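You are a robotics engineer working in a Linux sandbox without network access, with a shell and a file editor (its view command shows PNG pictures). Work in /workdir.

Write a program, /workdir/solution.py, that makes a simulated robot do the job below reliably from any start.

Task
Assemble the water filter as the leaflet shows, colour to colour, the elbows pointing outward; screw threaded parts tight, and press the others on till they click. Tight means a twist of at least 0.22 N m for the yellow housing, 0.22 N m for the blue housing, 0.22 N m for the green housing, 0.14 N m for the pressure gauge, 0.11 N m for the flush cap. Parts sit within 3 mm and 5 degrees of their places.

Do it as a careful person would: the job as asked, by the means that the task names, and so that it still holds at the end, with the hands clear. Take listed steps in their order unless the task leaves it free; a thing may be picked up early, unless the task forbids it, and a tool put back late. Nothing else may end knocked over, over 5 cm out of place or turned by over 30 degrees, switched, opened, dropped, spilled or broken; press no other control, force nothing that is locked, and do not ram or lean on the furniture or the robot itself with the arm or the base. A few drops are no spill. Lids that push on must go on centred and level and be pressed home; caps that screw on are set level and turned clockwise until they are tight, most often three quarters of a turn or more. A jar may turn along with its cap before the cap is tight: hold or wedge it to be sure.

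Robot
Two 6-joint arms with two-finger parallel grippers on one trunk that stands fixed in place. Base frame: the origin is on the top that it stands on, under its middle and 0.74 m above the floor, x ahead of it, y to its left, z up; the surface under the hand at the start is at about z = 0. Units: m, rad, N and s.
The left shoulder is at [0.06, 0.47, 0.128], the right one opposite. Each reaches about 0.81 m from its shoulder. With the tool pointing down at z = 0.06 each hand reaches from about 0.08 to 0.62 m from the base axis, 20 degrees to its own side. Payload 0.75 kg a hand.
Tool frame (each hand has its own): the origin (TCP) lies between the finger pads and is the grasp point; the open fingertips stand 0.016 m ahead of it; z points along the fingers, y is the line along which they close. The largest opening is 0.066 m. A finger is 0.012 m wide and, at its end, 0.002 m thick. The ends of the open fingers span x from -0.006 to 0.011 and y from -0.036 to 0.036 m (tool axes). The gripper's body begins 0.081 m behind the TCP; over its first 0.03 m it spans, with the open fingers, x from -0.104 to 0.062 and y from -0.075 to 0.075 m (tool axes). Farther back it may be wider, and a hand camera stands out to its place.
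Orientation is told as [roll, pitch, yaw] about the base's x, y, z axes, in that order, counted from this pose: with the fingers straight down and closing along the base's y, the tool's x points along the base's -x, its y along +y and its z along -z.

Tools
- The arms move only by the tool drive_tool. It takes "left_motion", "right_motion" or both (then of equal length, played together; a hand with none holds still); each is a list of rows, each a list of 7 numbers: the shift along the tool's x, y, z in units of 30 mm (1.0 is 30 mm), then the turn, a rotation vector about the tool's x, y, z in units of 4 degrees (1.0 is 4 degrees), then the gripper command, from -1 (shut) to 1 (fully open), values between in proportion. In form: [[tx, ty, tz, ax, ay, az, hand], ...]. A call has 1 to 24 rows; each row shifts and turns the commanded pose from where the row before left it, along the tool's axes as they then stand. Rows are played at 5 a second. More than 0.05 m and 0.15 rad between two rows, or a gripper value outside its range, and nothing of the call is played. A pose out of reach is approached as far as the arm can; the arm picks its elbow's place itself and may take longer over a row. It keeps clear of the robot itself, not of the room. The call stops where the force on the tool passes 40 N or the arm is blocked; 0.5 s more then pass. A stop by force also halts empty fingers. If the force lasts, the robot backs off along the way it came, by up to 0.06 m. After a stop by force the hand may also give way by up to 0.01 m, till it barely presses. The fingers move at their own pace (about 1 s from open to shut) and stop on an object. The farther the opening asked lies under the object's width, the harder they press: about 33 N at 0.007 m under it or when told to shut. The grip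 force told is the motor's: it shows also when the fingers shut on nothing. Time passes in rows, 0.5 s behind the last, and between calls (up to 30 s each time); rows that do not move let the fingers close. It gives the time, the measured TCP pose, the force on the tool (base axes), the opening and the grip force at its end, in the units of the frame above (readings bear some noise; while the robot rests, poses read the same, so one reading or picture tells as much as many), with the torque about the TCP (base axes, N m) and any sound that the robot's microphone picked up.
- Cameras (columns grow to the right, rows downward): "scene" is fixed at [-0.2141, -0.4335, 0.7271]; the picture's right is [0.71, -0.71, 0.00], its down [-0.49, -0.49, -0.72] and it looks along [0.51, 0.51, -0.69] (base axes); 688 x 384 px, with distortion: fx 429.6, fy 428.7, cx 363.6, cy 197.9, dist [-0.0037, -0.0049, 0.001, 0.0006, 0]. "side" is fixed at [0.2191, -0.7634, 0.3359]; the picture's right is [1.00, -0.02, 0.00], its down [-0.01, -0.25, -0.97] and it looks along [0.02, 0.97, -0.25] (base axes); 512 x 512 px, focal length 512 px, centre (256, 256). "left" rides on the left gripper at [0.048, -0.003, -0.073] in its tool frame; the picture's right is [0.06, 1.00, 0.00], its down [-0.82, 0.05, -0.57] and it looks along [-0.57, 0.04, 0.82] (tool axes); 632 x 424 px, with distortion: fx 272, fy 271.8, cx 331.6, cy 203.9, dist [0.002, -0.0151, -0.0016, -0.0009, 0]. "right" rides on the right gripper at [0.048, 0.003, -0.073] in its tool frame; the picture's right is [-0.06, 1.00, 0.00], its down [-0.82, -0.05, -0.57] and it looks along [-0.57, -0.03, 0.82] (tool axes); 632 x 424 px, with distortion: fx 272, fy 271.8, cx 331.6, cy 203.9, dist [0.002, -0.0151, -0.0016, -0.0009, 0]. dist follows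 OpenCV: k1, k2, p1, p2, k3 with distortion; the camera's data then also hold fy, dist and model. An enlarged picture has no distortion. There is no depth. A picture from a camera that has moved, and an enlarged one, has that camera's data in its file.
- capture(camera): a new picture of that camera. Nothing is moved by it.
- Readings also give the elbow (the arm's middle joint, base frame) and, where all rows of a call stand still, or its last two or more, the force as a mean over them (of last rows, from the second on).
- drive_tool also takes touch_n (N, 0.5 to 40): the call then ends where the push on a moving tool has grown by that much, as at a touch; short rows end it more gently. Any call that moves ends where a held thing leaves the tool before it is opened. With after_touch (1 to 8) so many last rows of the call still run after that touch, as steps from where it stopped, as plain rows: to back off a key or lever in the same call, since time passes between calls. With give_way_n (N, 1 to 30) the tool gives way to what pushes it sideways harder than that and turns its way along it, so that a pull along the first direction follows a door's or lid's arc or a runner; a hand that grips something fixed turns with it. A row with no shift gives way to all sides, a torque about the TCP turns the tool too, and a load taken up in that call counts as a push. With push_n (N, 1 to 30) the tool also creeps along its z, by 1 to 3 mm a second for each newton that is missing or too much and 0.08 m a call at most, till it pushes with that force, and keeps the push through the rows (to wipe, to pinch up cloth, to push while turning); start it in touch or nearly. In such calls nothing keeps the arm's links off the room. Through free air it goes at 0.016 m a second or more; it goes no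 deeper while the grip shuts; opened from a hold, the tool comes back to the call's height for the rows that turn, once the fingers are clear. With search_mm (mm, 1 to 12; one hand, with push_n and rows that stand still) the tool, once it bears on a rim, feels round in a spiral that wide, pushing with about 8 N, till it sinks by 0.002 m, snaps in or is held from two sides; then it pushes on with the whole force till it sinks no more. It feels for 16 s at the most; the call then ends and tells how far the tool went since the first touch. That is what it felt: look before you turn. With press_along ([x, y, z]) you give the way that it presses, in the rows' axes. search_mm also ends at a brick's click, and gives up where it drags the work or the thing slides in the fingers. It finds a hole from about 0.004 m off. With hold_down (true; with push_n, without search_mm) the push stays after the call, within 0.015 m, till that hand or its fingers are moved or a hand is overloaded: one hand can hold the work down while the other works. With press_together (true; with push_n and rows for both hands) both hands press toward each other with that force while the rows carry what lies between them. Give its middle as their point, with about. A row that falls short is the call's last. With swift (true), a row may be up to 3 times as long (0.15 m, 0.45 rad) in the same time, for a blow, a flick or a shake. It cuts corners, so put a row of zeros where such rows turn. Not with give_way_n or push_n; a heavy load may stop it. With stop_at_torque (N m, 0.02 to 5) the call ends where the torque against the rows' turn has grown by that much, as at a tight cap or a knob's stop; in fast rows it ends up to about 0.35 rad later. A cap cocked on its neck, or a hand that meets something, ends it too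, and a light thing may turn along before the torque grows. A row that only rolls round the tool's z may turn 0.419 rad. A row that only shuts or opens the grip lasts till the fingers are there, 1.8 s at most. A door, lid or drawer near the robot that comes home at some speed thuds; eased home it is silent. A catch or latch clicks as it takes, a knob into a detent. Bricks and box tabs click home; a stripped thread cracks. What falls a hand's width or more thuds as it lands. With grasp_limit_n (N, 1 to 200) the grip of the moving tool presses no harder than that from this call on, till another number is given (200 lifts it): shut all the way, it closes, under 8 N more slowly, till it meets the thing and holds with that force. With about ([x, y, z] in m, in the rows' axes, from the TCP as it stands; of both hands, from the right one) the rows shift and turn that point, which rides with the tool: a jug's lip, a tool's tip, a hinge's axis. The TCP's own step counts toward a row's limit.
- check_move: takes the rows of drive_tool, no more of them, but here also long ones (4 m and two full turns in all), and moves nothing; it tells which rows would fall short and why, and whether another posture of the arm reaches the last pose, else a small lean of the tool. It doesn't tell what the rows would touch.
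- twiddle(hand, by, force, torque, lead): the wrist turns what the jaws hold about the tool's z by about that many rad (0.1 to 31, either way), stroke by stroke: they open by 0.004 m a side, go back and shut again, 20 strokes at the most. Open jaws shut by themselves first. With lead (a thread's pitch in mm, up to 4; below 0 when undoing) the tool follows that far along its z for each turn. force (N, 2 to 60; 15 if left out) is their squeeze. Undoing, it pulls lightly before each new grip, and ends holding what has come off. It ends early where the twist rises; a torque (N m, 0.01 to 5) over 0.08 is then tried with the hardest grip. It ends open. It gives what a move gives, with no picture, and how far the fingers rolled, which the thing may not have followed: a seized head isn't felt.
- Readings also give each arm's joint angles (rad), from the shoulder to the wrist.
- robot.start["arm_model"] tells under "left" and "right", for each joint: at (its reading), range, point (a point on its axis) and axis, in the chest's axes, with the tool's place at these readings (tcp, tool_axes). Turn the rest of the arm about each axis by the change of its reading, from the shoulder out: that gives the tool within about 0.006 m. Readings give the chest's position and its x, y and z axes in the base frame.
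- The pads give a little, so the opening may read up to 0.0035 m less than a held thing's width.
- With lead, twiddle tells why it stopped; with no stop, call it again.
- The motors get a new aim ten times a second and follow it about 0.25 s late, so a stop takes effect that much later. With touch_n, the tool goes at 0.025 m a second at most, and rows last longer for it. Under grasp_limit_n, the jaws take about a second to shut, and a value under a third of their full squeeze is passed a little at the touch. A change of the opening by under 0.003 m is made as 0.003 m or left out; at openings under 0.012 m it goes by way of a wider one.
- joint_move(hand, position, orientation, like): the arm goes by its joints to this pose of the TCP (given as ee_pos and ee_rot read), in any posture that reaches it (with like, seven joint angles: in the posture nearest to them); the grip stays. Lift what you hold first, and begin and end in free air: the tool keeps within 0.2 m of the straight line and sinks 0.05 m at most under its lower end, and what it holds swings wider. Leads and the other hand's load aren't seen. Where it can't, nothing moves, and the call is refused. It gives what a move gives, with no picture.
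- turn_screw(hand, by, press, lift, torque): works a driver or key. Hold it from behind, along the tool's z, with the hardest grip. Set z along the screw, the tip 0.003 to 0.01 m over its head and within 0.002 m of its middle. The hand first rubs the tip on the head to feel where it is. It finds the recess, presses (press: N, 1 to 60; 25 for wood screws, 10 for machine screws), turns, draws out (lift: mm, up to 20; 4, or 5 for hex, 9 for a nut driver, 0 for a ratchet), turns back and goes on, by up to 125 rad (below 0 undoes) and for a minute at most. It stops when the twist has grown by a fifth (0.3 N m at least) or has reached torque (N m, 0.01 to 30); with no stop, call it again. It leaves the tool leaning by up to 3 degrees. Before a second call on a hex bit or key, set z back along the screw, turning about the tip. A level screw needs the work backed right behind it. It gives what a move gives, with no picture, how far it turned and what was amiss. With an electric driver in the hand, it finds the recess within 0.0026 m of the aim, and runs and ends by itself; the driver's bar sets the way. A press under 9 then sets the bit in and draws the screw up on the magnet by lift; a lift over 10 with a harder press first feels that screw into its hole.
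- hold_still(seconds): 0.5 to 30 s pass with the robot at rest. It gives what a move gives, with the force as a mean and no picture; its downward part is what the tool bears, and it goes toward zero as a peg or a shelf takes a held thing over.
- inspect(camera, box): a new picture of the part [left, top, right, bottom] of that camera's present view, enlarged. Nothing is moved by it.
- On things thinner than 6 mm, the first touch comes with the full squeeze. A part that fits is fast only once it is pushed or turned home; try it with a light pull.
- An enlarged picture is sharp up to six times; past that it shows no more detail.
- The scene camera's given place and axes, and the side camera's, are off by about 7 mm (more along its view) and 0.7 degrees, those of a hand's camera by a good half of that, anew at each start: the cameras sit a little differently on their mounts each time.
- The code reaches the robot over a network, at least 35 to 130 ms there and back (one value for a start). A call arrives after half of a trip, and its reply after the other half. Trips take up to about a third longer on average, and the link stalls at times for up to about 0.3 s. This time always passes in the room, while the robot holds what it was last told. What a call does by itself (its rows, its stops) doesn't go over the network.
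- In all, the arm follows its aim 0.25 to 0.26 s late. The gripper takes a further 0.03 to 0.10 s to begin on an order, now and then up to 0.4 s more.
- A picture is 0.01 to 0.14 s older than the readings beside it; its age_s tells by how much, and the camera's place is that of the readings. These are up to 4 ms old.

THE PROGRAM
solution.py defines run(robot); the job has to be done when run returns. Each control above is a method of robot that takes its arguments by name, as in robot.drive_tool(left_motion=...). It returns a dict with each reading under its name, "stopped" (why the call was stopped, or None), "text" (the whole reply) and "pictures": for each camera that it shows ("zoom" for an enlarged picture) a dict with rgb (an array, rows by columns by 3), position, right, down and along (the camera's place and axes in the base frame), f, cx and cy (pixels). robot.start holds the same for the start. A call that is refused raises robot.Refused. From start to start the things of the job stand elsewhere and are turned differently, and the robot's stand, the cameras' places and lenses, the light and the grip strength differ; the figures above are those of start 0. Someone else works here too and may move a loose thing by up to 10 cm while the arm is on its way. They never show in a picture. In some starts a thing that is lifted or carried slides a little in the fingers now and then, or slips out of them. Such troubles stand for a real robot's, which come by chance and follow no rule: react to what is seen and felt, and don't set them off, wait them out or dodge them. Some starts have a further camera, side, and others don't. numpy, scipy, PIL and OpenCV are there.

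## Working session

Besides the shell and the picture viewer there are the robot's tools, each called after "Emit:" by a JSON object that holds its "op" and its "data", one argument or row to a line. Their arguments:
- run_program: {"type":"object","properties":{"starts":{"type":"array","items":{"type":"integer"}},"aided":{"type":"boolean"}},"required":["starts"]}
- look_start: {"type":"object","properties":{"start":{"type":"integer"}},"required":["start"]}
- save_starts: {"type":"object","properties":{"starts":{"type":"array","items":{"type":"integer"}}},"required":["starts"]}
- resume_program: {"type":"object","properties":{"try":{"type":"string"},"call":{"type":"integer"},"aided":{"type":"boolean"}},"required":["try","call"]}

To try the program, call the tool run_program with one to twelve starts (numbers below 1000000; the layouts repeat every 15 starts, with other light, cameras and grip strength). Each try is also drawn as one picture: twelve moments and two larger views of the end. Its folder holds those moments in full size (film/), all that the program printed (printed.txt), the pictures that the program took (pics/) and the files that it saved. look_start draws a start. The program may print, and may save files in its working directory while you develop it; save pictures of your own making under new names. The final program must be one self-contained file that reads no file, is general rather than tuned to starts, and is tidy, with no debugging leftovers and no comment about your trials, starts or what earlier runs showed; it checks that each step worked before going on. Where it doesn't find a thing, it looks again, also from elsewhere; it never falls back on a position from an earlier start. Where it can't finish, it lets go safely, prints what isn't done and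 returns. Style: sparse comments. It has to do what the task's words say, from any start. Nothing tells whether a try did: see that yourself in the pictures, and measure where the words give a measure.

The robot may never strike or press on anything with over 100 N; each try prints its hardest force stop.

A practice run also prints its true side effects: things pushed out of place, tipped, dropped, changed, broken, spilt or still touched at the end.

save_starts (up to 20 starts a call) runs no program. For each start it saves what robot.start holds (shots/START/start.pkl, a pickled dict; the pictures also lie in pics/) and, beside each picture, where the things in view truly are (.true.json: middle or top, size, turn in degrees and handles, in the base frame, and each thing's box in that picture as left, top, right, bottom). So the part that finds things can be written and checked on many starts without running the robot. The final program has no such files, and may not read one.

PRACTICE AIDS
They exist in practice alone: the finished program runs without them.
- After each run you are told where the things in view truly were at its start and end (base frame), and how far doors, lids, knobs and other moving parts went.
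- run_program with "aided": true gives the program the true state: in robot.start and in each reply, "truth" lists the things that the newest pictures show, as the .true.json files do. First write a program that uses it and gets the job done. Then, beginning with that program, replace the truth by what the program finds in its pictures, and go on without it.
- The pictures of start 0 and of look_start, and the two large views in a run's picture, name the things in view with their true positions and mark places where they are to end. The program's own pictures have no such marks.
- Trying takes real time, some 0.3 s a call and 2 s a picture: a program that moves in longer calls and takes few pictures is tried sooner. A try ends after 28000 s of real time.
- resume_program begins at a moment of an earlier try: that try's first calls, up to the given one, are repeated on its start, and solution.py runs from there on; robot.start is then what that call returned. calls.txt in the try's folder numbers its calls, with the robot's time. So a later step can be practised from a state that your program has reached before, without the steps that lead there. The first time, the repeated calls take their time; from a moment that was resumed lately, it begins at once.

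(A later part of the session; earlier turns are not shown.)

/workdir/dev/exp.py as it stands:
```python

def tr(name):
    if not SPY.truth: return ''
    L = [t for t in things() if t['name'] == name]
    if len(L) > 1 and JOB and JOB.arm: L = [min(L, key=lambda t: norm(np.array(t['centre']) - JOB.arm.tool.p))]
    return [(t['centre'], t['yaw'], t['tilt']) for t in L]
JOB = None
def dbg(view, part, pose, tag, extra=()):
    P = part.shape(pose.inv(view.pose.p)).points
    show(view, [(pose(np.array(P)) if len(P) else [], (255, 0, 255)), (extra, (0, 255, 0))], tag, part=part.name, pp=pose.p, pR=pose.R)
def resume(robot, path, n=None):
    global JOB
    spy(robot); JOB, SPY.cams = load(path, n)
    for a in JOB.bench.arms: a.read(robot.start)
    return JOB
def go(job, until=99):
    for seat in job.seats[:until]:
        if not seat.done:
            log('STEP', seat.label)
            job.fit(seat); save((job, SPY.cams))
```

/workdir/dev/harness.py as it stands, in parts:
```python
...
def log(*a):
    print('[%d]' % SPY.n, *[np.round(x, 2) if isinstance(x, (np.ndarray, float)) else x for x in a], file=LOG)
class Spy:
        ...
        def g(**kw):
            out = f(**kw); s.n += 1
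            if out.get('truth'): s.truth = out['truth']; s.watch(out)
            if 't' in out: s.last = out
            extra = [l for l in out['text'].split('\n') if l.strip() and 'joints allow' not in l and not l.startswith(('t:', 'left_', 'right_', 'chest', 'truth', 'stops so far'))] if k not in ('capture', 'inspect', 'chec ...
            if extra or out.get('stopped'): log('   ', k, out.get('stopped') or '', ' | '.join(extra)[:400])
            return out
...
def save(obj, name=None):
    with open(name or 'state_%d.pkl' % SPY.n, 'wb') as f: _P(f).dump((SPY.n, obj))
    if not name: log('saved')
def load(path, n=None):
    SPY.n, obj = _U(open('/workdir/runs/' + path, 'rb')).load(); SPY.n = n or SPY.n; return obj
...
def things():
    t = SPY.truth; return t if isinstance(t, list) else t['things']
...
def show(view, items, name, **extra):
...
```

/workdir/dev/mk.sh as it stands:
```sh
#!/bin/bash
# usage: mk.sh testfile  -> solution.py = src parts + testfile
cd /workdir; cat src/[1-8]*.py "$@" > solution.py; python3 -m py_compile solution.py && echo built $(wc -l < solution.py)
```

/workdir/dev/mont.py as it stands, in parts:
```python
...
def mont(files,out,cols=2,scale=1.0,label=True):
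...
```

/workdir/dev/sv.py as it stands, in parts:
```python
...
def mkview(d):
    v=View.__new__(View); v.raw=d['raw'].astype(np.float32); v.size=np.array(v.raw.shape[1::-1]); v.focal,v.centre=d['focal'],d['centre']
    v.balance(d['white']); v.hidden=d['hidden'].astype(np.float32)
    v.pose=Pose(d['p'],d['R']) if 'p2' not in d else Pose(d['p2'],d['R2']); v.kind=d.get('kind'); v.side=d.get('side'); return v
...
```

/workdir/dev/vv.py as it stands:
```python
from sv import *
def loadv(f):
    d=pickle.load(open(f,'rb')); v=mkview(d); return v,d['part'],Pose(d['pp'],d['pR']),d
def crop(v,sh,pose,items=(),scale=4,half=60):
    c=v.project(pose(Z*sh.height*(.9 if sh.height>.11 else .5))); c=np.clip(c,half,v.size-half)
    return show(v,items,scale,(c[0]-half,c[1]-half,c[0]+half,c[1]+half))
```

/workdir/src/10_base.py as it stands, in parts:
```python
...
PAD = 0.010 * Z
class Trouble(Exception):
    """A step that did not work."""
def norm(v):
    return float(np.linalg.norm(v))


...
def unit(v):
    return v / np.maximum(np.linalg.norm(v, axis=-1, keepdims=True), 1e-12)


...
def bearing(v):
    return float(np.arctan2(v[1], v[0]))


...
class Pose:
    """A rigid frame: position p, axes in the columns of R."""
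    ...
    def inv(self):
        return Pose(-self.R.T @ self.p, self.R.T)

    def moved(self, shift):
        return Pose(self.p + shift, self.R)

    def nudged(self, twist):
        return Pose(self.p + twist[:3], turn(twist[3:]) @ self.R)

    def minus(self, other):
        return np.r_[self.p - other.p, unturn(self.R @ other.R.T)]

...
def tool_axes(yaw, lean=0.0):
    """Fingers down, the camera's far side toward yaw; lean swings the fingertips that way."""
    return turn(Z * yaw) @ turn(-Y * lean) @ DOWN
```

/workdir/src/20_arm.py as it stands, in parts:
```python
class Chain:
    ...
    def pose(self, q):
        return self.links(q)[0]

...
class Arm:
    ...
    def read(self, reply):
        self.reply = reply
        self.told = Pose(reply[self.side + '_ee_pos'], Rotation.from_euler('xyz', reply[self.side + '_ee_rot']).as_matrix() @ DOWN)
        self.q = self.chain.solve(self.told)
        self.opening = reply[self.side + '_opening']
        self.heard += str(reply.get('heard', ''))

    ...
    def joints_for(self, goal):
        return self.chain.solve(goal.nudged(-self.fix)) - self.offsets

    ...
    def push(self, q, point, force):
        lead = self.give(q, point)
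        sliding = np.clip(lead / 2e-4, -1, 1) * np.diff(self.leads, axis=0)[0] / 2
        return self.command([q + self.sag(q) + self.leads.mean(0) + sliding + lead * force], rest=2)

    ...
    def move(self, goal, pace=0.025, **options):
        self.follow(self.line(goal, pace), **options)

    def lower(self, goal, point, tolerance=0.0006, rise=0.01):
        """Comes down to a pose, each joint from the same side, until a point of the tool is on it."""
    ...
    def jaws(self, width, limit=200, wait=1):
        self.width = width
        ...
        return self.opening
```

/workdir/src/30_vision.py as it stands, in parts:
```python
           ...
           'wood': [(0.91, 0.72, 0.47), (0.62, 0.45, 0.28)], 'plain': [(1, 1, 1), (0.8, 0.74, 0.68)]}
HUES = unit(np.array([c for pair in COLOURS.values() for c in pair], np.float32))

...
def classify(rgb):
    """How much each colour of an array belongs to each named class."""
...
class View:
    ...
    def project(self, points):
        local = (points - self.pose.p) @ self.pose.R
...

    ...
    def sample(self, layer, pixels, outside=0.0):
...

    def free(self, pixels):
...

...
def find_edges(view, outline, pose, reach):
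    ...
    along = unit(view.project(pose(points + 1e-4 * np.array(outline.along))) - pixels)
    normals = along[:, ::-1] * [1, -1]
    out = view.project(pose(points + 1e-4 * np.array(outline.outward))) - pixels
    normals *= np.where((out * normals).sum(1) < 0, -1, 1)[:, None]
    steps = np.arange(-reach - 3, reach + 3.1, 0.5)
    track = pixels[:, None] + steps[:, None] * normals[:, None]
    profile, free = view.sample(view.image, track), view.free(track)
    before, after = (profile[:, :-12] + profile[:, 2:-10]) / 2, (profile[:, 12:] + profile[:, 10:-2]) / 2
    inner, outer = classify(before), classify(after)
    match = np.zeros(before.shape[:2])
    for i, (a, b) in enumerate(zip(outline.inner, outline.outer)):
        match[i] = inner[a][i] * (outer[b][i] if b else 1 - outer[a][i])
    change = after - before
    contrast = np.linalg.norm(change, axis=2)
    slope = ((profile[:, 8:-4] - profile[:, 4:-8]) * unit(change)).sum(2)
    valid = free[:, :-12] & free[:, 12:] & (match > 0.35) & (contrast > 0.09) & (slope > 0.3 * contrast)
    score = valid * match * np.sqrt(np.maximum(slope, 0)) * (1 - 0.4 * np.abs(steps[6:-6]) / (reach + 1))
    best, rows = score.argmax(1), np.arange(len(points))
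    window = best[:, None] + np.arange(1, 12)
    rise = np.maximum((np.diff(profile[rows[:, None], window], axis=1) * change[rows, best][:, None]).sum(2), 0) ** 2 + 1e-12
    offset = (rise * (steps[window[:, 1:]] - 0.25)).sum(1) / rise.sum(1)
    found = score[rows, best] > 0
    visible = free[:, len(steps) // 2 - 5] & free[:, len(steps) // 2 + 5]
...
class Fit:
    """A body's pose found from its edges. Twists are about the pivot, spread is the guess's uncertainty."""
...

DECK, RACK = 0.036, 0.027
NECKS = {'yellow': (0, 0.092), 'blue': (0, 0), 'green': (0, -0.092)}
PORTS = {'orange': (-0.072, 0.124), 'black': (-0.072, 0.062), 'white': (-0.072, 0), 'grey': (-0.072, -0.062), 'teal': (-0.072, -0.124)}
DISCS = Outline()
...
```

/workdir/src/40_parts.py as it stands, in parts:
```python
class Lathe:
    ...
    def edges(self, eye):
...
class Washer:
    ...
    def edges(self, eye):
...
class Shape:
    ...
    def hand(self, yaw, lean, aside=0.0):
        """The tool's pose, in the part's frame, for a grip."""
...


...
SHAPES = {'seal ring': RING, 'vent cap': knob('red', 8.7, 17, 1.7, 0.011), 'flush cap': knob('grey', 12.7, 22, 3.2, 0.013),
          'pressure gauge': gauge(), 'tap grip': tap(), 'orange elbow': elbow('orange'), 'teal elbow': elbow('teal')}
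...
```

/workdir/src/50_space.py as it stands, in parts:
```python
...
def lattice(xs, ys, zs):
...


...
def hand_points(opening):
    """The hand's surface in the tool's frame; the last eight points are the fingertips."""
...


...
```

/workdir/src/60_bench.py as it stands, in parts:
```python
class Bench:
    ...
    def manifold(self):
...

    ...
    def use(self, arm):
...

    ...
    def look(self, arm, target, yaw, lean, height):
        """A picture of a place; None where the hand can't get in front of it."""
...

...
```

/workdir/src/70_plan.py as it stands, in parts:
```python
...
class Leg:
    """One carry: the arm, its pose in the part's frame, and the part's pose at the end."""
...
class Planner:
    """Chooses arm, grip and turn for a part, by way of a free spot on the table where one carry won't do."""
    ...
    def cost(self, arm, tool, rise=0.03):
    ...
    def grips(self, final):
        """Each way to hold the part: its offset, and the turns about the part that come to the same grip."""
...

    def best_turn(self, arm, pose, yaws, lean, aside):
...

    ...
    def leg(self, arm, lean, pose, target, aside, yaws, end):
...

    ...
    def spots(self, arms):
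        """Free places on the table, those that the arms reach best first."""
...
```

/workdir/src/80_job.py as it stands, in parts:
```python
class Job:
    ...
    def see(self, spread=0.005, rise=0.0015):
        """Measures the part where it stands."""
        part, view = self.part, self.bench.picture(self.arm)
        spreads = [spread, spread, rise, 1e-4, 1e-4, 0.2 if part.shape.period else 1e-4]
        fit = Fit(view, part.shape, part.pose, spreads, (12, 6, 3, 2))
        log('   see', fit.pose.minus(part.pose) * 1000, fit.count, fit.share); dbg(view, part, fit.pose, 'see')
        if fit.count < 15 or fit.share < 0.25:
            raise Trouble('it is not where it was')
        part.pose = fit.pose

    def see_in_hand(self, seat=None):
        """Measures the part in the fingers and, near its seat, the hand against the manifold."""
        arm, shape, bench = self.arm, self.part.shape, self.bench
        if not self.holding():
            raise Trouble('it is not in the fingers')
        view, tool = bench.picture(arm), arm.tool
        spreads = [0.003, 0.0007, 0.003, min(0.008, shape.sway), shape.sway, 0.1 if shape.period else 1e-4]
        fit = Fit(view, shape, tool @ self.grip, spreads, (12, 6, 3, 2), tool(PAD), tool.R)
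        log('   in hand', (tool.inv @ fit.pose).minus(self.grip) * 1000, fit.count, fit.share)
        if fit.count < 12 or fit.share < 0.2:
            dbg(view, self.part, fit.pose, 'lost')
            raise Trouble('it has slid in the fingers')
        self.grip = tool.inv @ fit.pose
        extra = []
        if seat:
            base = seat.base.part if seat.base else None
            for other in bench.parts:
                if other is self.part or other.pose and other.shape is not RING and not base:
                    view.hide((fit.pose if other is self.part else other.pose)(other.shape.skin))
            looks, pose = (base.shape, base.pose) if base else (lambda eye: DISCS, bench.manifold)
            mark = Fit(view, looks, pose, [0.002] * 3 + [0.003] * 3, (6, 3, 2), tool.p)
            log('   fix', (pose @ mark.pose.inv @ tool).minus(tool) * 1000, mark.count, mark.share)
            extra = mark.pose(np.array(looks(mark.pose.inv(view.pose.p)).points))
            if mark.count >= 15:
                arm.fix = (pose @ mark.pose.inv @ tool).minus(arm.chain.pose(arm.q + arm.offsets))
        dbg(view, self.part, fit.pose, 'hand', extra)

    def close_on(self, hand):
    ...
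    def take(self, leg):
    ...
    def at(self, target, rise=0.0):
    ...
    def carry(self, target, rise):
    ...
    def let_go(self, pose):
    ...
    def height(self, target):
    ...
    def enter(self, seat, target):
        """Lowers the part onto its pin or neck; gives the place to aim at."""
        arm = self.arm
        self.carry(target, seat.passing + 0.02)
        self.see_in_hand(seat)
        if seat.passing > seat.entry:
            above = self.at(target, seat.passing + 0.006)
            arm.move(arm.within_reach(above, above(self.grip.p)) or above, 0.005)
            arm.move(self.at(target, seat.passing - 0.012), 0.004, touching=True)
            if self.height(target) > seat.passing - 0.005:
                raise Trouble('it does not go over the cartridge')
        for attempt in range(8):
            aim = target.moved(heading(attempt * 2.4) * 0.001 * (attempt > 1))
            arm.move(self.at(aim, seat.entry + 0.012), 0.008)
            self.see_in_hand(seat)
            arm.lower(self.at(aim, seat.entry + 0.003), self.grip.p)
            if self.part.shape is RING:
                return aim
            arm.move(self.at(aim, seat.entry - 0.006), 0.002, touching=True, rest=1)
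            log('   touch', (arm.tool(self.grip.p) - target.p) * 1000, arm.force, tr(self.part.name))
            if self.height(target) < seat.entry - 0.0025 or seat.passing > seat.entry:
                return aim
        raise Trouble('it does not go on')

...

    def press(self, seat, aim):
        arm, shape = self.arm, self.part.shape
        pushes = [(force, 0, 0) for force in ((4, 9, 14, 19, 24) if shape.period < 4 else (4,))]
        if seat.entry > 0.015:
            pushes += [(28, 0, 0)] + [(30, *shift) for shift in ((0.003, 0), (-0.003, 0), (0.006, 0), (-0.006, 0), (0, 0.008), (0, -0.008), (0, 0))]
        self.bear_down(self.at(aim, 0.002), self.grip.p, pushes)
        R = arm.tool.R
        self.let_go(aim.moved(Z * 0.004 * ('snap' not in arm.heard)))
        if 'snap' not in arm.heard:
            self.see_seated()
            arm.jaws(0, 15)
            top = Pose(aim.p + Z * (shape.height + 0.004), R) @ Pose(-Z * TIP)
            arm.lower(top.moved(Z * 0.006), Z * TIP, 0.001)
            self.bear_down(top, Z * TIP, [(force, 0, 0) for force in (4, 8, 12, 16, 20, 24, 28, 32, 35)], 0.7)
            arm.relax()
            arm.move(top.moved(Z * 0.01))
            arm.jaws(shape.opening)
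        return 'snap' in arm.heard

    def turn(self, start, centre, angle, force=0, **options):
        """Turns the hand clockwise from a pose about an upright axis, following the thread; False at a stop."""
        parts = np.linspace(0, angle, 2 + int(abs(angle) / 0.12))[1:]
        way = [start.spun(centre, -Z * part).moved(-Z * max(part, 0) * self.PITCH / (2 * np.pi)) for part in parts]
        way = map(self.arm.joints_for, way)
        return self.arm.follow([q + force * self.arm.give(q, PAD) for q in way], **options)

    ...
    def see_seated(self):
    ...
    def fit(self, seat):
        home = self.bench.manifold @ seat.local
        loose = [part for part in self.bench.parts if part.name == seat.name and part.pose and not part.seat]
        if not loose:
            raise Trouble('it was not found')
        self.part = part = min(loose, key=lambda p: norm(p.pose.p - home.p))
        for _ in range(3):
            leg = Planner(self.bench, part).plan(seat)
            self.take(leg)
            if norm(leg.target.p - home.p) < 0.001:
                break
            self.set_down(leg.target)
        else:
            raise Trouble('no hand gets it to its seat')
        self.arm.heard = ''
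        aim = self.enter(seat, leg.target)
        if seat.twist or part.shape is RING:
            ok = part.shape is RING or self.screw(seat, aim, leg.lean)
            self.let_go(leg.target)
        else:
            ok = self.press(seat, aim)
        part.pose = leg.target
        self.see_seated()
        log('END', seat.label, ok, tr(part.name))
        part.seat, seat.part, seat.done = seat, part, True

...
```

```bash
cd /workdir && cp -r src src_v043 && python3 - <<'E'
p='src/30_vision.py'; s=open(p).read()
s=s.replace('''HUES = unit(''','''# What gloss or shade may make of a colour.
AKIN = {'red': 'orange', 'orange': 'red', 'green': 'teal', 'teal': 'green', 'grey': 'black'}
HUES = unit(''')
s=s.replace('''    inner, outer = classify(before), classify(after)
    match = np.zeros(before.shape[:2])
    for i, (a, b) in enumerate(zip(outline.inner, outline.outer)):
        match[i] = inner[a][i] * (outer[b][i] if b else 1 - outer[a][i])
''','''    inner, outer = classify(before), classify(after)
    for side in (inner, outer):
        side.update({name: side[name] + side[other] for name, other in AKIN.items()})
    match = np.zeros(before.shape[:2])
    for i, (a, b) in enumerate(zip(outline.inner, outline.outer)):
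        match[i] = inner[a][i] * (outer[b][i] if b else 1 - outer[a][i] * (0.5 if a == 'grey' else 1))
''')
open(p,'w').write(s)
E
cat > dev/c2.py <<'E'
from vv import *
import collections
rng=np.random.default_rng(0); R=collections.defaultdict(list); bad=[]
for f in sorted(glob.glob('../runs/043_start*/v*.pkl')):
    v,n,p,d=loadv(f); sh=SHAPES[n]; tag=f.split('_')[-1][:-4].replace('lost','hand')
    if len(sys.argv)>1 and sys.argv[1] not in n: continue
    if tag=='hand':
        Rt=v.pose.R@np.array([[0,-.82,-.57],[1,0,0],[0,-.57,.82]]).T; Rt=Rotation.from_matrix(Rt).as_matrix()
        F=lambda g:Fit(v,sh,g,[.003,.0007,.003,min(.008,sh.sway),sh.sway,.1 if sh.period>4 else 1e-4],(12,6,3,2),g(Z*sh.hold),Rt); dd=Rt@(rng.normal(size=3)*[.001,.0003,.001])
    else:
        F=lambda g:Fit(v,sh,g,[.005,.005,.0015,1e-4,1e-4,.2 if sh.period else 1e-4],(12,6,3,2)); dd=rng.normal(size=3)*[.003,.003,0]
    a=F(p); b=F(a.pose.moved(dd))
    k=(n.split()[-1] if 'cap' not in n else n,tag); e=norm(b.pose.p-a.pose.p)*1000
    R[k].append((a.count,a.share,e,b.share))
    if a.share<.3 or e>2: bad.append((f[8:],n,a.count,round(a.share,2),round(b.share,2),round(e,1),round(norm(dd)*1000,1)))
for k in sorted(R):
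    a=np.array(R[k]); print('%-10s %-7s n=%3d count min %3d med %3d  share min %.2f med %.2f  err med %.2f max %.1f'%(*k,len(a),a[:,0].min(),np.median(a[:,0]),a[:,1].min(),np.median(a[:,1]),np.median(a[:,2]),a[:,2].max()))
for b in bad: print(*b)
E
cd dev; time python3 c2.py
```

```text
cartridge  hand    n= 42 count min   0 med  38  share min 0.00 med 0.54  err med 0.42 max 6.6
cartridge  seated  n= 12 count min  86 med 106  share min 0.28 med 0.35  err med 0.02 max 4.7
cartridge  see     n= 30 count min  90 med 140  share min 0.36 med 0.51  err med 0.00 max 7.3
elbow      hand    n= 17 count min   0 med  57  share min 0.00 med 0.51  err med 0.15 max 4.4
elbow      seated  n=  8 count min  97 med 103  share min 0.56 med 0.58  err med 0.02 max 0.6
elbow      see     n= 17 count min  21 med 115  share min 0.12 med 0.66  err med 0.01 max 0.9
flush cap  hand    n= 13 count min   0 med   0  share min 0.00 med 0.00  err med 0.50 max 2.6
flush cap  seated  n=  3 count min  54 med  56  share min 0.56 med 0.58  err med 0.40 max 0.8
flush cap  see     n=  8 count min  73 med  87  share min 0.74 med 0.91  err med 0.02 max 0.1
gauge      hand    n=  9 count min   0 med   0  share min 0.00 med 0.00  err med 0.92 max 1.9
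gauge      seated  n=  3 count min  72 med  72  share min 1.00 med 1.00  err med 0.00 max 0.0
gauge      see     n=  6 count min  71 med  72  share min 0.99 med 1.00  err med 0.00 max 3.1
grip       hand    n=  9 count min   0 med   0  share min 0.00 med 0.00  err med 0.95 max 7.8
grip       seated  n=  3 count min  62 med  62  share min 0.43 med 0.43  err med 1.21 max 4.6
grip       see     n=  6 count min 102 med 108  share min 0.68 med 0.70  err med 0.03 max 3.3
housing    hand    n= 48 count min   0 med  23  share min 0.00 med 0.21  err med 0.37 max 3.4
housing    seated  n= 12 count min  75 med  80  share min 0.57 med 0.61  err med 0.02 max 0.1
housing    see     n= 37 count min  50 med  78  share min 0.38 med 0.59  err med 0.03 max 4.8
ring       hand    n= 36 count min   0 med   0  share min 0.00 med 0.00  err med 0.92 max 2.6
ring       seated  n= 12 count min  52 med  61  share min 0.56 med 0.60  err med 0.00 max 2.4
ring       see     n= 24 count min  80 med  87  share min 0.85 med 0.90  err med 0.00 max 0.0
vent cap   hand    n= 38 count min   0 med   0  share min 0.00 med 0.00  err med 0.58 max 2.9
vent cap   seated  n= 13 count min   0 med  70  share min 0.00 med 0.97  err med 0.09 max 1.4
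vent cap   see     n= 30 count min  55 med  68  share min 0.76 med 0.97  err med 0.04 max 0.7
043_start15/v0093_hand.pkl seal ring 0 0.0 0.0 1.3 1.3
043_start15/v0095_hand.pkl seal ring 0 0.0 0.0 2.6 2.6
043_start15/v0109_hand.pkl seal ring 0 0.0 0.0 1.0 1.0
043_start15/v0111_hand.pkl seal ring 0 0.0 0.0 1.0 1.0
043_start15/v0130_hand.pkl seal ring 0 0.0 0.0 2.0 2.0
043_start15/v0132_hand.pkl seal ring 0 0.0 0.0 1.9 1.9
043_start15/v0152_hand.pkl yellow cartridge 30 0.42 0.54 4.1 0.6
043_start15/v0165_seated.pkl yellow cartridge 113 0.37 0.11 4.7 6.6
043_start15/v0175_hand.pkl blue cartridge 8 0.08 0.23 1.7 1.3
043_start15/v0204_hand.pkl green cartridge 8 0.1 0.24 3.6 1.7
043_start15/v0206_hand.pkl green cartridge 0 0.0 0.0 0.9 0.9
043_start15/v0235_hand.pkl yellow housing 0 0.0 0.0 1.4 1.4
043_start15/v0239_hand.pkl yellow housing 0 0.0 0.0 0.8 0.8
043_start15/v0350_hand.pkl blue housing 0 0.0 0.0 1.6 1.6
043_start15/v0354_hand.pkl blue housing 0 0.0 0.0 2.4 2.4
043_start15/v0407_hand.pkl green housing 0 0.0 0.0 1.6 1.6
043_start15/v0411_hand.pkl green housing 0 0.0 0.0 1.2 1.2
043_start15/v0465_hand.pkl vent cap 0 0.0 0.0 0.5 0.5
043_start15/v0467_hand.pkl vent cap 0 0.0 0.0 1.6 1.6
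043_start15/v0475_hand.pkl vent cap 0 0.0 0.0 1.2 1.2
043_start15/v0495_hand.pkl vent cap 0 0.0 0.0 1.1 1.1
043_start15/v0497_hand.pkl vent cap 0 0.0 0.0 1.8 1.8
043_start15/v0520_hand.pkl vent cap 0 0.0 0.0 1.1 1.1
043_start15/v0522_hand.pkl vent cap 0 0.0 0.0 0.8 0.8
043_start15/v0603_hand.pkl flush cap 0 0.0 0.0 2.3 0.9
043_start15/v0605_hand.pkl flush cap 0 0.0 0.0 2.6 2.2
043_start15/v0778_see.pkl pressure gauge 72 1.0 0.11 3.1 9.8
043_start15/v0787_hand.pkl pressure gauge 0 0.0 0.0 0.9 0.9
043_start15/v0789_hand.pkl pressure gauge 0 0.0 0.0 1.2 1.2
043_start15/v0882_see.pkl tap grip 102 0.68 0.13 3.3 7.5
043_start15/v0888_hand.pkl tap grip 0 0.0 0.0 0.7 0.7
043_start15/v0890_hand.pkl tap grip 0 0.0 0.0 0.9 0.9
043_start15/v0914_hand.pkl orange elbow 0 0.0 0.0 2.9 2.9
043_start15/v0916_hand.pkl orange elbow 0 0.0 0.0 1.1 1.1
043_start15/v0996_hand.pkl teal elbow 0 0.0 0.0 0.4 0.4
043_start15/v0998_hand.pkl teal elbow 0 0.0 0.0 1.0 1.0
043_start16/v0095_hand.pkl seal ring 0 0.0 0.0 1.3 1.3
043_start16/v0097_hand.pkl seal ring 0 0.0 0.0 1.7 1.7
043_start16/v0113_hand.pkl seal ring 0 0.0 0.0 1.5 1.5
043_start16/v0115_hand.pkl seal ring 0 0.0 0.0 1.0 1.0
043_start16/v0134_hand.pkl seal ring 0 0.0 0.0 1.4 1.4
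043_start16/v0136_hand.pkl seal ring 0 0.0 0.0 1.0 1.0
043_start16/v0178_hand.pkl blue cartridge 19 0.29 0.4 6.6 0.4
043_start16/v0213_see.pkl green cartridge 97 0.39 0.07 7.3 6.1
043_start16/v0235_hand.pkl green cartridge 22 0.5 0.68 5.3 0.8
043_start16/v0280_hand.pkl yellow housing 0 0.0 0.0 2.5 2.5
043_start16/v0284_hand.pkl yellow housing 0 0.0 0.0 1.7 1.7
043_start16/v0328_see.pkl blue housing 84 0.64 0.17 4.8 11.7
043_start16/v0355_hand.pkl blue housing 0 0.0 0.0 1.9 1.9
043_start16/v0359_hand.pkl blue housing 0 0.0 0.0 1.0 1.0
043_start16/v0407_hand.pkl green housing 0 0.0 0.0 2.6 2.6
043_start16/v0411_hand.pkl green housing 0 0.0 0.0 0.8 0.8
043_start16/v0458_hand.pkl vent cap 0 0.0 0.0 1.8 1.8
043_start16/v0460_hand.pkl vent cap 0 0.0 0.0 1.8 1.8
043_start16/v0484_hand.pkl vent cap 0 0.0 0.0 1.3 1.3
043_start16/v0486_hand.pkl vent cap 0 0.0 0.0 1.9 1.9
043_start16/v0525_hand.pkl vent cap 0 0.0 0.0 1.6 1.6
043_start16/v0527_hand.pkl vent cap 0 0.0 0.0 0.2 0.2
043_start16/v0534_hand.pkl vent cap 0 0.0 0.0 1.5 1.5
043_start16/v0578_hand.pkl flush cap 0 0.0 0.0 1.4 1.2
043_start16/v0580_hand.pkl flush cap 0 0.0 0.0 1.0 1.6
043_start16/v0588_hand.pkl flush cap 0 0.0 0.0 0.5 1.2
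043_start16/v0733_hand.pkl pressure gauge 0 0.0 0.0 1.6 1.6
043_start16/v0735_hand.pkl pressure gauge 0 0.0 0.0 1.9 1.9
043_start16/v0869_hand.pkl tap grip 0 0.0 0.0 1.0 1.0
043_start16/v0871_hand.pkl tap grip 0 0.0 0.81 7.8 2.1
043_start16/v0891_hand.pkl orange elbow 0 0.0 0.0 0.9 0.9
043_start16/v0893_hand.pkl orange elbow 0 0.0 0.0 4.4 1.2
043_start16/v1007_hand.pkl teal elbow 0 0.0 0.0 0.7 0.7
043_start16/v1009_hand.pkl teal elbow 0 0.0 0.0 1.5 1.5
043_start17/v0093_hand.pkl seal ring 0 0.0 0.0 0.3 0.3
043_start17/v0095_hand.pkl seal ring 0 0.0 0.0 1.1 1.1
043_start17/v0114_hand.pkl seal ring 0 0.0 0.0 2.4 2.4
043_start17/v0116_hand.pkl seal ring 0 0.0 0.0 1.2 1.2
043_start17/v0138_hand.pkl seal ring 0 0.0 0.0 0.9 0.9
043_start17/v0140_hand.pkl seal ring 0 0.0 0.0 1.5 1.5
043_start17/v0156_hand.pkl yellow cartridge 40 0.5 0.55 2.2 2.1
043_start17/v0168_seated.pkl yellow cartridge 86 0.28 0.28 0.1 2.8
043_start17/v0170_see.pkl blue cartridge 139 0.45 0.15 6.9 7.2
043_start17/v0234_hand.pkl green cartridge 25 0.48 0.56 4.9 1.9
043_start17/v0276_hand.pkl yellow housing 0 0.0 0.0 0.9 0.9
043_start17/v0280_hand.pkl yellow housing 0 0.0 0.0 0.8 0.8
043_start17/v0349_hand.pkl blue housing 0 0.0 0.0 0.4 0.4
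043_start17/v0353_hand.pkl blue housing 0 0.0 0.0 1.6 1.6
043_start17/v0411_hand.pkl green housing 0 0.0 0.0 0.9 0.9
043_start17/v0415_hand.pkl green housing 0 0.0 0.0 1.0 1.0
043_start17/v0488_hand.pkl vent cap 0 0.0 0.0 0.4 0.4
043_start17/v0490_hand.pkl vent cap 0 0.0 0.0 1.9 1.9
043_start17/v0513_hand.pkl vent cap 0 0.0 0.0 1.1 1.1
043_start17/v0515_hand.pkl vent cap 0 0.0 0.0 1.0 1.0
043_start17/v0547_hand.pkl vent cap 0 0.0 0.0 0.7 0.7
043_start17/v0549_hand.pkl vent cap 0 0.0 0.0 2.9 2.9
043_start17/v0707_hand.pkl flush cap 0 0.0 0.0 1.7 1.3
043_start17/v0709_hand.pkl flush cap 0 0.0 0.11 1.0 1.6
043_start17/v0831_hand.pkl pressure gauge 0 0.0 0.0 1.0 1.0
043_start17/v0833_hand.pkl pressure gauge 0 0.0 0.0 0.5 0.5
043_start17/v0947_hand.pkl tap grip 0 0.0 0.0 1.5 1.5
043_start17/v0949_hand.pkl tap grip 0 0.0 0.0 1.4 1.4
043_start17/v0959_seated.pkl tap grip 62 0.43 0.46 4.6 3.9
043_start17/v1020_see.pkl orange elbow 21 0.12 0.13 0.9 2.7
043_start17/v1071_see.pkl orange elbow 24 0.14 0.13 0.9 3.0
043_start18/v0093_hand.pkl seal ring 0 0.0 0.0 0.7 0.7
043_start18/v0095_hand.pkl seal ring 0 0.0 0.0 0.9 0.9
043_start18/v0120_hand.pkl seal ring 0 0.0 0.0 1.5 1.5
043_start18/v0122_hand.pkl seal ring 0 0.0 0.0 0.2 0.2
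043_start18/v0132_seated.pkl seal ring 52 0.56 0.57 2.4 0.3
043_start18/v0150_hand.pkl seal ring 0 0.0 0.0 0.7 0.7
043_start18/v0152_hand.pkl seal ring 0 0.0 0.0 0.6 0.6
043_start18/v0166_see.pkl yellow cartridge 157 0.53 0.04 7.1 7.1
043_start18/v0171_hand.pkl yellow cartridge 36 0.45 0.45 3.0 0.6
043_start18/v0194_hand.pkl blue cartridge 7 0.12 0.32 3.4 1.3
043_start18/v0255_hand.pkl green cartridge 36 0.5 0.42 2.1 1.1
043_start18/v0307_hand.pkl yellow housing 0 0.0 0.0 1.1 1.1
043_start18/v0311_hand.pkl yellow housing 0 0.0 0.0 0.9 0.9
043_start18/v0424_hand.pkl blue housing 0 0.0 0.0 0.9 0.9
043_start18/v0428_hand.pkl blue housing 0 0.0 0.0 0.8 0.8
043_start18/v0477_hand.pkl green housing 0 0.0 0.0 1.4 1.4
043_start18/v0481_hand.pkl green housing 0 0.0 0.0 3.4 3.4
043_start18/v0756_hand.pkl vent cap 0 0.0 0.0 2.4 2.4
043_start18/v0758_hand.pkl vent cap 0 0.0 0.0 0.7 0.7
043_start18/v0788_seated.pkl vent cap 0 0.0 0.0 1.4 1.4
real	0m19.627s
user	0m19.233s
sys	0m0.354s
```

```bash
cd /workdir && cat > dev/st3.py <<'E'
import re,sys
for d in sys.argv[1:]:
    k=0
    for l in open(d+'/log.txt'):
        m=re.match(r'\[(\d+)\]\s+(.*)',l)
        if not m: continue
        t=re.sub(r'\s+',' ',m[2])
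        if t.startswith('STEP'): step=t[5:]
        if t.startswith('shut'): k=0
        if t.startswith('in hand'):
            v=[float(x) for x in re.findall(r'\[([-\d. e]+)\]',t)[0].split()]; k+=1
            if max(map(abs,v[:3]))>2 or abs(v[4])>60: print(d[-7:],m[1],step,k,[round(x) for x in v],t.split(']')[1])
E
python3 dev/st3.py runs/043_start1[5-8]; grep -h "STEP\|plan " runs/043_start1[5-8]/log.txt | awk '/STEP/{$1="";$2="";s=$0} /plan/{print s,$4,$5}' | sed 's/ on the//' | sort | uniq -c | awk '{printf "%s;", $0}' | sed 's/  */ /g'
```

```text
start15 91 seal ring on the yellow neck 1 [3, 1, 0, 5, -1, 0]  68 1.0
start15 107 seal ring on the blue neck 1 [3, 1, 0, 5, -1, 0]  65 1.0
start15 127 seal ring on the green neck 1 [2, 1, 0, 6, -12, 0]  67 0.99
start15 407 green housing 2 [1, 1, 3, -2, 0, 0]  60 0.56
start16 93 seal ring on the yellow neck 1 [3, 1, -1, 11, -16, 0]  72 1.0
start16 111 seal ring on the blue neck 1 [3, 1, 1, 6, -13, 0]  73 1.0
start16 132 seal ring on the green neck 1 [2, 1, 0, 6, -12, 0]  68 1.0
start16 534 vent cap on the green housing 4 [-2, 0, 2, 0, -2, 0]  13 0.38
start16 938 teal elbow 1 [-9, 1, 8, 0, -76, 32]  55 0.56
start17 91 seal ring on the yellow neck 1 [3, 1, 0, 3, -10, 0]  73 0.99
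start17 136 seal ring on the green neck 1 [2, 1, 0, 3, -2, 0]  68 1.0
start17 177 blue cartridge 2 [1, 0, 4, -1, 20, 0]  103 0.58
start17 547 vent cap on the green housing 2 [-1, 0, 2, 0, -2, 0]  21 0.66
start18 91 seal ring on the yellow neck 1 [2, 2, 0, 7, -4, 0]  68 0.96
start18 117 seal ring on the blue neck 1 [3, -2, 0, -4, -4, 0]  71 1.0
start18 148 seal ring on the green neck 1 [2, 0, 0, 3, -8, 0]  65 0.96
 4 blue cartridge left 0; 3 blue housing left 0; 4 blue housing right 0; 2 flush cap left 0.3; 1 flush cap left 0.45; 1 flush cap right 0.3; 4 green cartridge left 0; 3 green cartridge right 0; 4 green housing right 0; 5 orange elbow left 0.3; 2 pressure gauge left 0.15; 1 pressure gauge left 0.3; 3 seal ring blue neck left 0; 1 seal ring blue neck right 0; 4 seal ring green neck right 0; 4 seal ring yellow neck left 0; 3 tap grip left 0.15; 1 teal elbow left 0; 1 teal elbow left 0.6; 3 teal elbow right 0.3; 1 vent cap blue housing right 0.15; 5 vent cap blue housing right 0.3; 3 vent cap green housing right 0; 2 vent cap yellow housing left 0; 1 vent cap yellow housing left 0.3; 2 vent cap yellow housing right 0; 1 vent cap yellow housing right 0.45; 4 yellow cartridge left 0; 3 yellow housing left 0; 3 yellow housing right 0; 1 yellow housing right 0.45;
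```

```bash
cd /workdir && python3 - <<'E'
p='src/30_vision.py'; s=open(p).read()
s=s.replace('''

DECK, RACK''','''

def best_fit(view, shape, guess, spread, twists, **options):
    """Fits from several first guesses and keeps the one that meets the most edges."""
    fits = [Fit(view, shape, guess, spread, (12, 6, 3, 2), start=guess.nudged(twist), **options) for twist in twists]
    return max(fits, key=lambda fit: fit.count)


DECK, RACK''')
open(p,'w').write(s)

p='src/80_job.py'; s=open(p).read()
s=s.replace('''        fit = Fit(view, part.shape, part.pose, spreads, (12, 6, 3, 2))
        log('   see',''','''        steps = (0, -1.8 * spread, 1.8 * spread)
        fit = best_fit(view, part.shape, part.pose, spreads, [(x, y, 0, 0, 0, 0) for x in steps for y in steps])
        log('   see',''')
s=s.replace('''0.1 if shape.period else 1e-4]
        fit = Fit(view, shape, tool @ self.grip, spreads, (12, 6, 3, 2), tool(PAD), tool.R)
''','''0.1 if shape.period > np.pi else 1e-4]
        slides = [np.r_[tool.R @ slide, 0, 0, 0] for slide in 0.004 * np.array([0 * X, X, -X, Z, 2 * Z])]
        fit = best_fit(view, shape, tool @ self.grip, spreads, slides, pivot=tool(PAD), axes=tool.R)
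''')
s=s.replace('''        self.grip = tool.inv @ fit.pose
        extra = []
''','''        self.grip = tool.inv @ fit.pose
        dbg(view, self.part, fit.pose, 'hand', tp=tool.p, tR=tool.R)
''')
s=s.replace("[0.002] * 3 + [0.003] * 3, (6, 3, 2), tool.p)","[0.002, 0.002, 0.0002 if base else 0.002] + [0.003] * 3, (6, 3, 2), tool.p)")
s=s.replace('''            extra = mark.pose(np.array(looks(mark.pose.inv(view.pose.p)).points))
''','')
s=s.replace('''        dbg(view, self.part, fit.pose, 'hand', extra)
''','''            if base: dbg(view, base, mark.pose, 'base')
''')
i=s.index("            arm.move(self.at(aim, seat.entry - 0.006)"); j=s.index("        raise Trouble('it does not go on')")
s=s[:i]+'''            arm.move(self.at(aim, seat.entry - 0.003), 0.002, touching=True, rest=1)
            first = self.height(target)
            log('   touch', (arm.tool(self.grip.p) - target.p) * 1000, arm.force, tr(self.part.name))
            if seat.passing > seat.entry:
                return aim
            arm.push(arm.joints_for(self.at(aim, seat.entry - 0.009)), self.grip.p, 2)
            log('   probe', (arm.tool(self.grip.p) - target.p) * 1000, arm.force, tr(self.part.name))
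            if self.height(target) < min(first - 0.002, seat.entry - 0.004):
                return aim
'''+s[j:]
s=s.replace('''        pushes = [(force, 0, 0) for force in ((4, 9, 14, 19, 24) if shape.period < 4 else (4,))]
''','''        pushes = [(force, 0, 0) for force in (4, 9, 14, 19, 24) if shape.period <= np.pi]
''')
s=s.replace('''        R = arm.tool.R
        self.let_go(aim.moved(Z * 0.004 * ('snap' not in arm.heard)))
        if 'snap' not in arm.heard:
            self.see_seated()
''','''        R = arm.tool.R
        self.let_go(aim)
        if shape.period:
            self.align(aim, hand)
        if 'snap' not in arm.heard:
''').replace("def press(self, seat, aim):","def press(self, seat, aim, hand):").replace("self.press(seat, aim)","self.press(seat, aim, leg.hand)")
s=s.replace("shape.height + 0.004), R)","shape.height + 0.001), R)")
s=s.replace('''    def turn(self''','''    def align(self, home, hand):
        """Turns a part on its pin until it points the right way."""
        arm = self.arm
        for _ in range(4):
            self.part.pose = home
            pose = self.see_seated().pose
            error = pose.minus(home)[5]
            if abs(error) < 0.03:
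                return True
            arm.lower(pose @ hand, PAD, 0.001)
            arm.jaws(0, 15)
            self.turn(arm.tool, pose.p, error, touching=True, rest=1)
            self.let_go(home)
        return False

    def turn(self''',1)
open(p,'w').write(s)
p='dev/exp.py'; s=open(p).read()
s=s.replace("def dbg(view, part, pose, tag, extra=()):","def dbg(view, part, pose, tag, extra=(), **kw):").replace("pR=pose.R)","pR=pose.R, **kw)")
open(p,'w').write(s)
E
cat >> dev/exp.py <<'E'

def dump(name, views):
    out = [dict(raw=np.clip(v.raw, 0, 255).astype(np.uint8), white=v.white, p=v.pose.p, R=v.pose.R, hidden=v.hidden.astype(np.uint8), focal=v.focal, centre=v.centre) for v in views if v]
    b = JOB.bench
    pickle.dump(dict(views=out, mp=b.manifold.p, mR=b.manifold.R, truth=SPY.truth), open(name + '.pkl', 'wb'))
def topple(job, part, spot, yaw, lean=1.2, rise=0.012):
    b = job.bench; job.part = part; pl = Planner(b, part)
    starts = [(pl.best_turn(a, part.pose, yaws, l, aside), l, a, aside) for a in b.arms for l in (-0.3, 0, 0.3) for aside, yaws in pl.grips(False)]
    (c, y), l, a, aside = min(starts, key=lambda s: s[0][0] + 2 * s[1])
    job.take(Leg(a, part.shape.hand(y, l, aside), None, l))
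    best = (np.inf, None)
    for sp in [np.array([*spot, 0])] if spot else pl.spots([a]):
        for dy in np.arange(-1.5, 1.6, .3):
            for ln in (lean, lean - .15, lean - .3):
                tool = Pose(sp, tool_axes(bearing(sp - a.chain.shoulder) + dy, ln)); tool = tool.moved(-((tool @ job.grip)(Z * part.shape.height / 2) - sp) * [1, 1, 0])
                low = min((tool @ job.grip)(part.shape.skin)[:, 2].min() - rise, tool(hand_points(.066))[:, 2].min() - .012); tool = tool.moved(-Z * low)
                best = min(best, (pl.cost(a, tool) + (dy - yaw) ** 2 + 10 * (lean - ln), tool), key=first_item)
    log('topple', part.name, best[0], best[1].p)
    job.carry(best[1] @ job.grip, 0.0); a.jaws(.066, wait=3); job.grip = None; part.pose = None
    a.move(a.tool.moved(Z * .08)); log('TOPPLED', tr(part.name))
E
cat > dev/e5.py <<'E'
def run(robot):
    job = resume(robot, '043_start16/state_83.pkl'); b = job.bench
    P = lambda n: [p for p in b.parts if p.name == n]
    todo = [(P('vent cap')[0], (.27, -.35), 0), (P('vent cap')[1], (.2, -.16), .5), (P('yellow housing')[0], (.43, -.38), 0), (P('flush cap')[0], (.25, .27), .5), (P('pressure gauge')[0], (.3, .5), 0),
            (P('tap grip')[0], (.14, .12), 0), (P('blue cartridge')[0], (.45, .45), 0), (P('teal elbow')[0], (.32, .35), -.6)]
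    for part, spot, yaw in todo:
        try: topple(job, part, spot, yaw)
        except Trouble as t: log('TROUBLE', t); job.grip = None; job.arm.jaws(.066)
    save((job, None))
    b.surveyed = False; V = []
    for arm in b.arms:
        b.use(arm); arm.fix = np.zeros(6)
        for x, y, yaw, lean in b.SIGHTS: V.append(b.look(arm, (x, y * arm.sign, .03), yaw, lean, .25))
    dump('sv', V); b.surveyed = True
    for k, (part, spot, _) in enumerate(todo):
        T = [t['centre'] for t in things() if t['name'] == part.name] or [(*spot, .01)]
        c = np.array(min(T, key=lambda c: norm(np.array(c[:2]) - spot))); arm = b.arms[int(c[1] < 0)]; b.use(arm)
        b.surveyed = False
        dump('near%d' % k, [b.look(arm, c, yaw, lean, .1) for yaw, lean in ((0, .2), (1.8, 0), (-1.8, 0), (0, -.45))])
    save((job, None))
E
dev/mk.sh dev/harness.py dev/exp.py dev/e5.py; ls runs/043_start16/state_8*
```

```text
built 1571
runs/043_start16/state_83.pkl
runs/043_start16/state_858.pkl
runs/043_start16/state_880.pkl
```

Emit:
{"op": "resume_program", "data": {
  "try": "043_start16",
  "call": 83,
  "aided": true
}}

```text
start 16: the program ran to its end; ended at 543 s after 282 calls; force stops 0; side effects: none; picture: runs/044_start16/film.png
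truly, at the start (base frame, m): seal ring middle [0.421, 0.106, 0.029], turned -91.0 degrees; seal ring middle [0.42, 0.018, 0.029], turned -91.0 degrees; seal ring middle [0.418, -0.07, 0.029], turned -91.0 degrees; yellow cartridge middle [0.438, 0.328, 0.05], turned -97.0 degrees; yellow housing middle [0.426, -0.273, 0.063], turned -107.0 degrees; vent cap middle [0.155, -0.08, 0.009], turned -75.0 degrees; blue cartridge middle [0.344, 0.391, 0.05], turned -95.0 degrees; blue housing middle [0.437, -0.164, 0.063], turned -84.0 degrees; vent cap middle [0.148, -0.19, 0.009], turned -118.0 degrees; green cartridge middle [0.448, 0.265, 0.05], turned -92.0 degrees; green housing middle [0.318, -0.204, 0.063], turned -99.0 degrees; vent cap middle [0.189, -0.236, 0.009], turned -116.0 degrees; orange elbow middle [0.354, 0.271, 0.019], turned 154.0 degrees; teal elbow middle [0.318, 0.33, 0.019], turned -18.0 degrees; tap grip middle [0.153, 0.207, 0.015], turned -31.0 degrees; pressure gauge middle [0.202, 0.346, 0.016], turned -88.0 degrees
truly, at the end (base frame, m): seal ring middle [0.421, 0.106, 0.029], turned -91.0 degrees; seal ring middle [0.42, 0.018, 0.029], turned -91.0 degrees; seal ring middle [0.418, -0.07, 0.029], turned -91.0 degrees; yellow cartridge middle [0.438, 0.328, 0.05], turned -97.0 degrees; yellow housing middle [0.43, -0.373, 0.027], turned -25.0 degrees; vent cap middle [0.155, -0.08, 0.009], turned -75.0 degrees; blue cartridge middle [0.442, 0.434, 0.016], turned -144.0 degrees; blue housing middle [0.437, -0.164, 0.063], turned -84.0 degrees; vent cap middle [0.198, -0.181, 0.009], turned 135.0 degrees; green cartridge middle [0.448, 0.265, 0.05], turned -92.0 degrees; green housing middle [0.318, -0.204, 0.063], turned -99.0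 degrees; vent cap middle [0.285, -0.39, 0.009], turned 10.0 degrees; orange elbow middle [0.354, 0.271, 0.019], turned 154.0 degrees; teal elbow middle [0.346, 0.356, 0.01], turned 151.0 degrees; tap grip middle [0.143, 0.116, 0.017], turned 64.0 degrees; pressure gauge middle [0.312, 0.497, 0.018], turned -108.0 degrees
```

```bash
cd /workdir; grep -E 'TOPPLED|TROUBLE|saved' runs/044_start16/log.txt | cut -c1-200; cat > dev/f1.py <<'E'
from vv import *
out=[]
for k in range(8):
    D=pickle.load(open(f'../runs/044_start16/near{k}.pkl','rb')); V=[mkview(d) for d in D['views']]
    for v in V[:4]:
        c=v.centre+v.focal*[0,-.3]; h=100 if k in(2,6) else 50
        im=show(v,(),1,(c[0]-h,c[1]-h,c[0]+h,c[1]+h)); out.append(cv2.resize(im,(240,240),interpolation=cv2.INTER_CUBIC))
    out+=[np.zeros((240,240,3),np.uint8)]*(4-len(V))
mont(out,'../pics/m.png',8)
E
cd dev; python3 f1.py
```

```text
[108] TOPPLED [([0.285, -0.39, 0.009], 10.0, 90)]
[120] TOPPLED [([0.198, -0.181, 0.009], 135.0, 180)]
[133] TOPPLED [([0.43, -0.373, 0.027], -25.0, 90)]
[161] TOPPLED []
[205] TOPPLED [([0.312, 0.497, 0.018], -108.0, 65)]
[222] TOPPLED [([0.143, 0.116, 0.017], 64.0, 63)]
[234] TOPPLED [([0.442, 0.434, 0.016], -144.0, 90)]
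[249] TOPPLED [([0.346, 0.356, 0.01], 151.0, 95)]
[249] saved
[365] saved
```

View /workdir/pics/m.png

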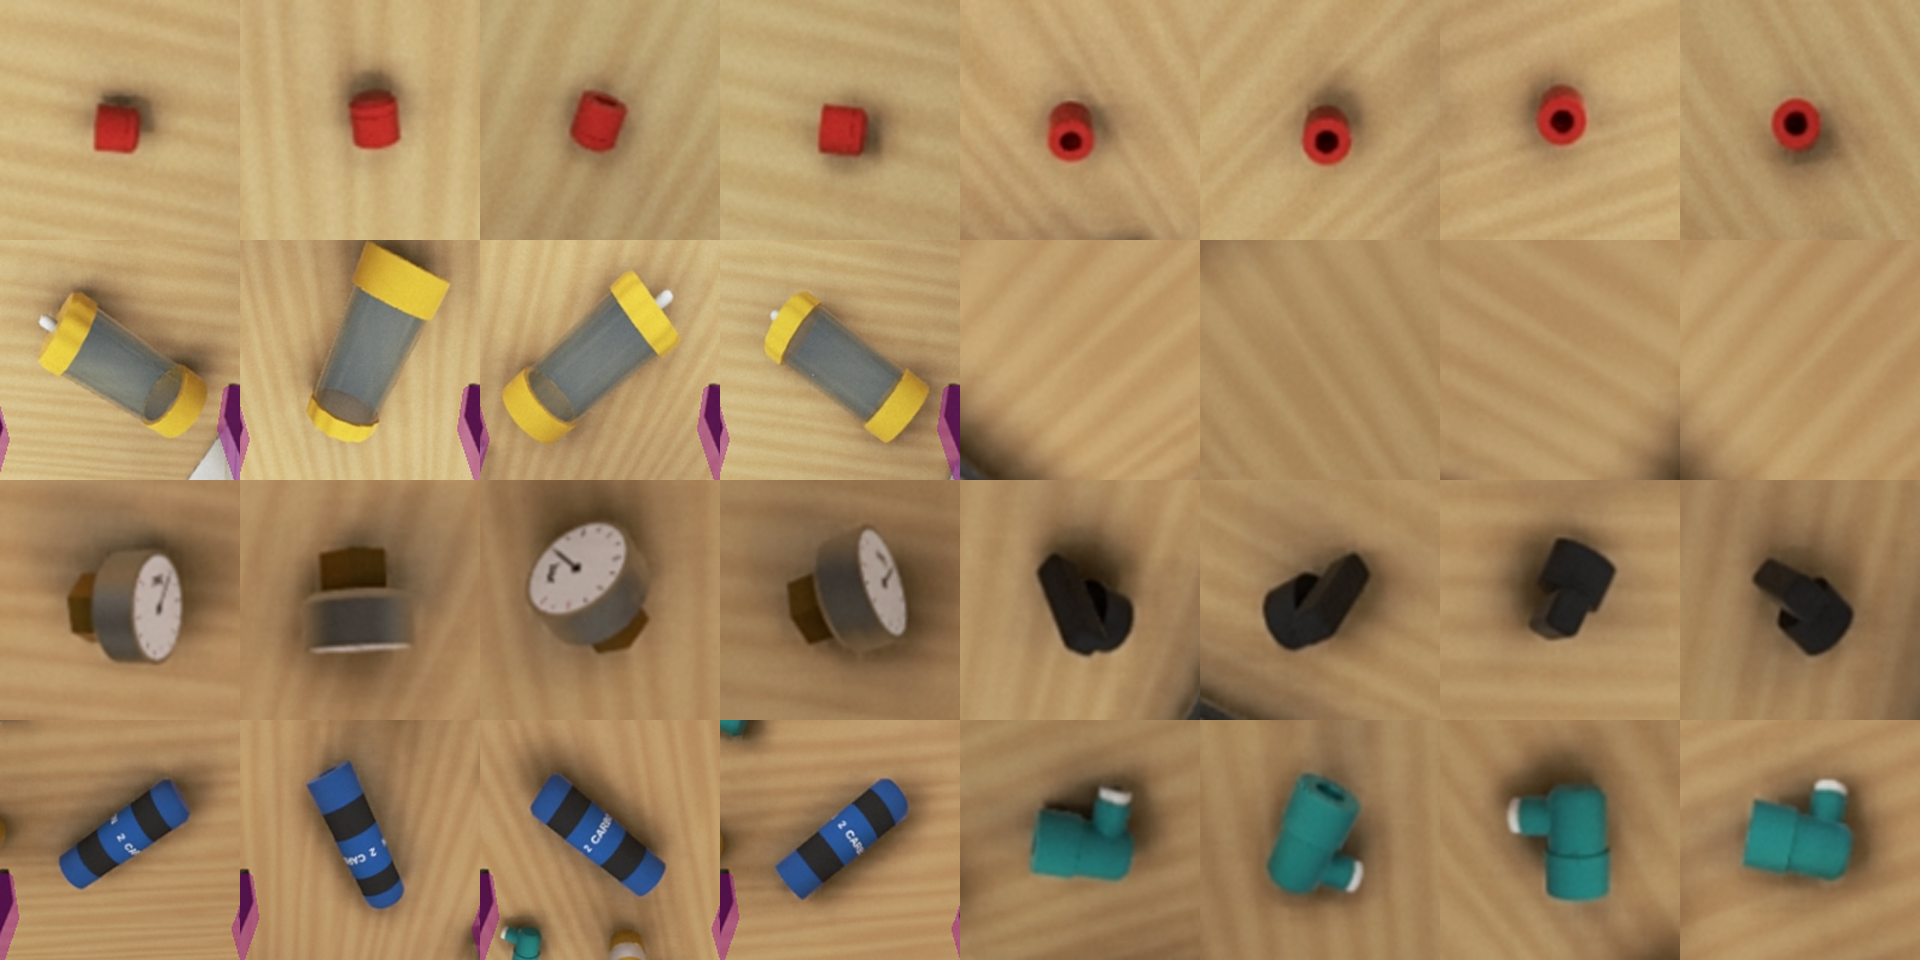

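```bash
cd /workdir && cat > dev/f2.py <<'E'
from vv import *
D=pickle.load(open('../runs/044_start16/sv.pkl','rb')); V=[mkview(d) for d in D['views']]
G=lattice(np.arange(.66,-.04,-.001),np.arange(.58,-.54,-.001),[0.013]).reshape(700,-1,3)
S=0;W=1
for v in V:
    px=v.project(G); w=v.free(px)/((G-v.pose.p)**2).sum(-1)**2; S=S+v.sample(v.image,px)*w[...,None]; W=W+w
cv2.imwrite('../pics/m.png',np.clip(S/W[...,None]*215,0,255).astype(np.uint8)[...,::-1])
E
cd dev; python3 f2.py; grep -n 'topple' ../runs/044_start16/log.txt
```

```text
6:[104] topple vent cap 3.41 [ 0.27 -0.36  0.04]
14:[116] topple vent cap 3.83 [ 0.2  -0.17  0.04]
23:[129] topple yellow housing 2.65 [ 0.41 -0.43  0.05]
30:[157] topple flush cap 2.63 [0.24 0.27 0.04]
37:[201] topple pressure gauge 3.4 [0.29 0.51 0.04]
44:[218] topple tap grip 3.41 [0.12 0.13 0.04]
51:[230] topple blue cartridge 3.49 [0.45 0.45 0.04]
60:[245] topple teal elbow 2.2 [0.32 0.36 0.04]
```

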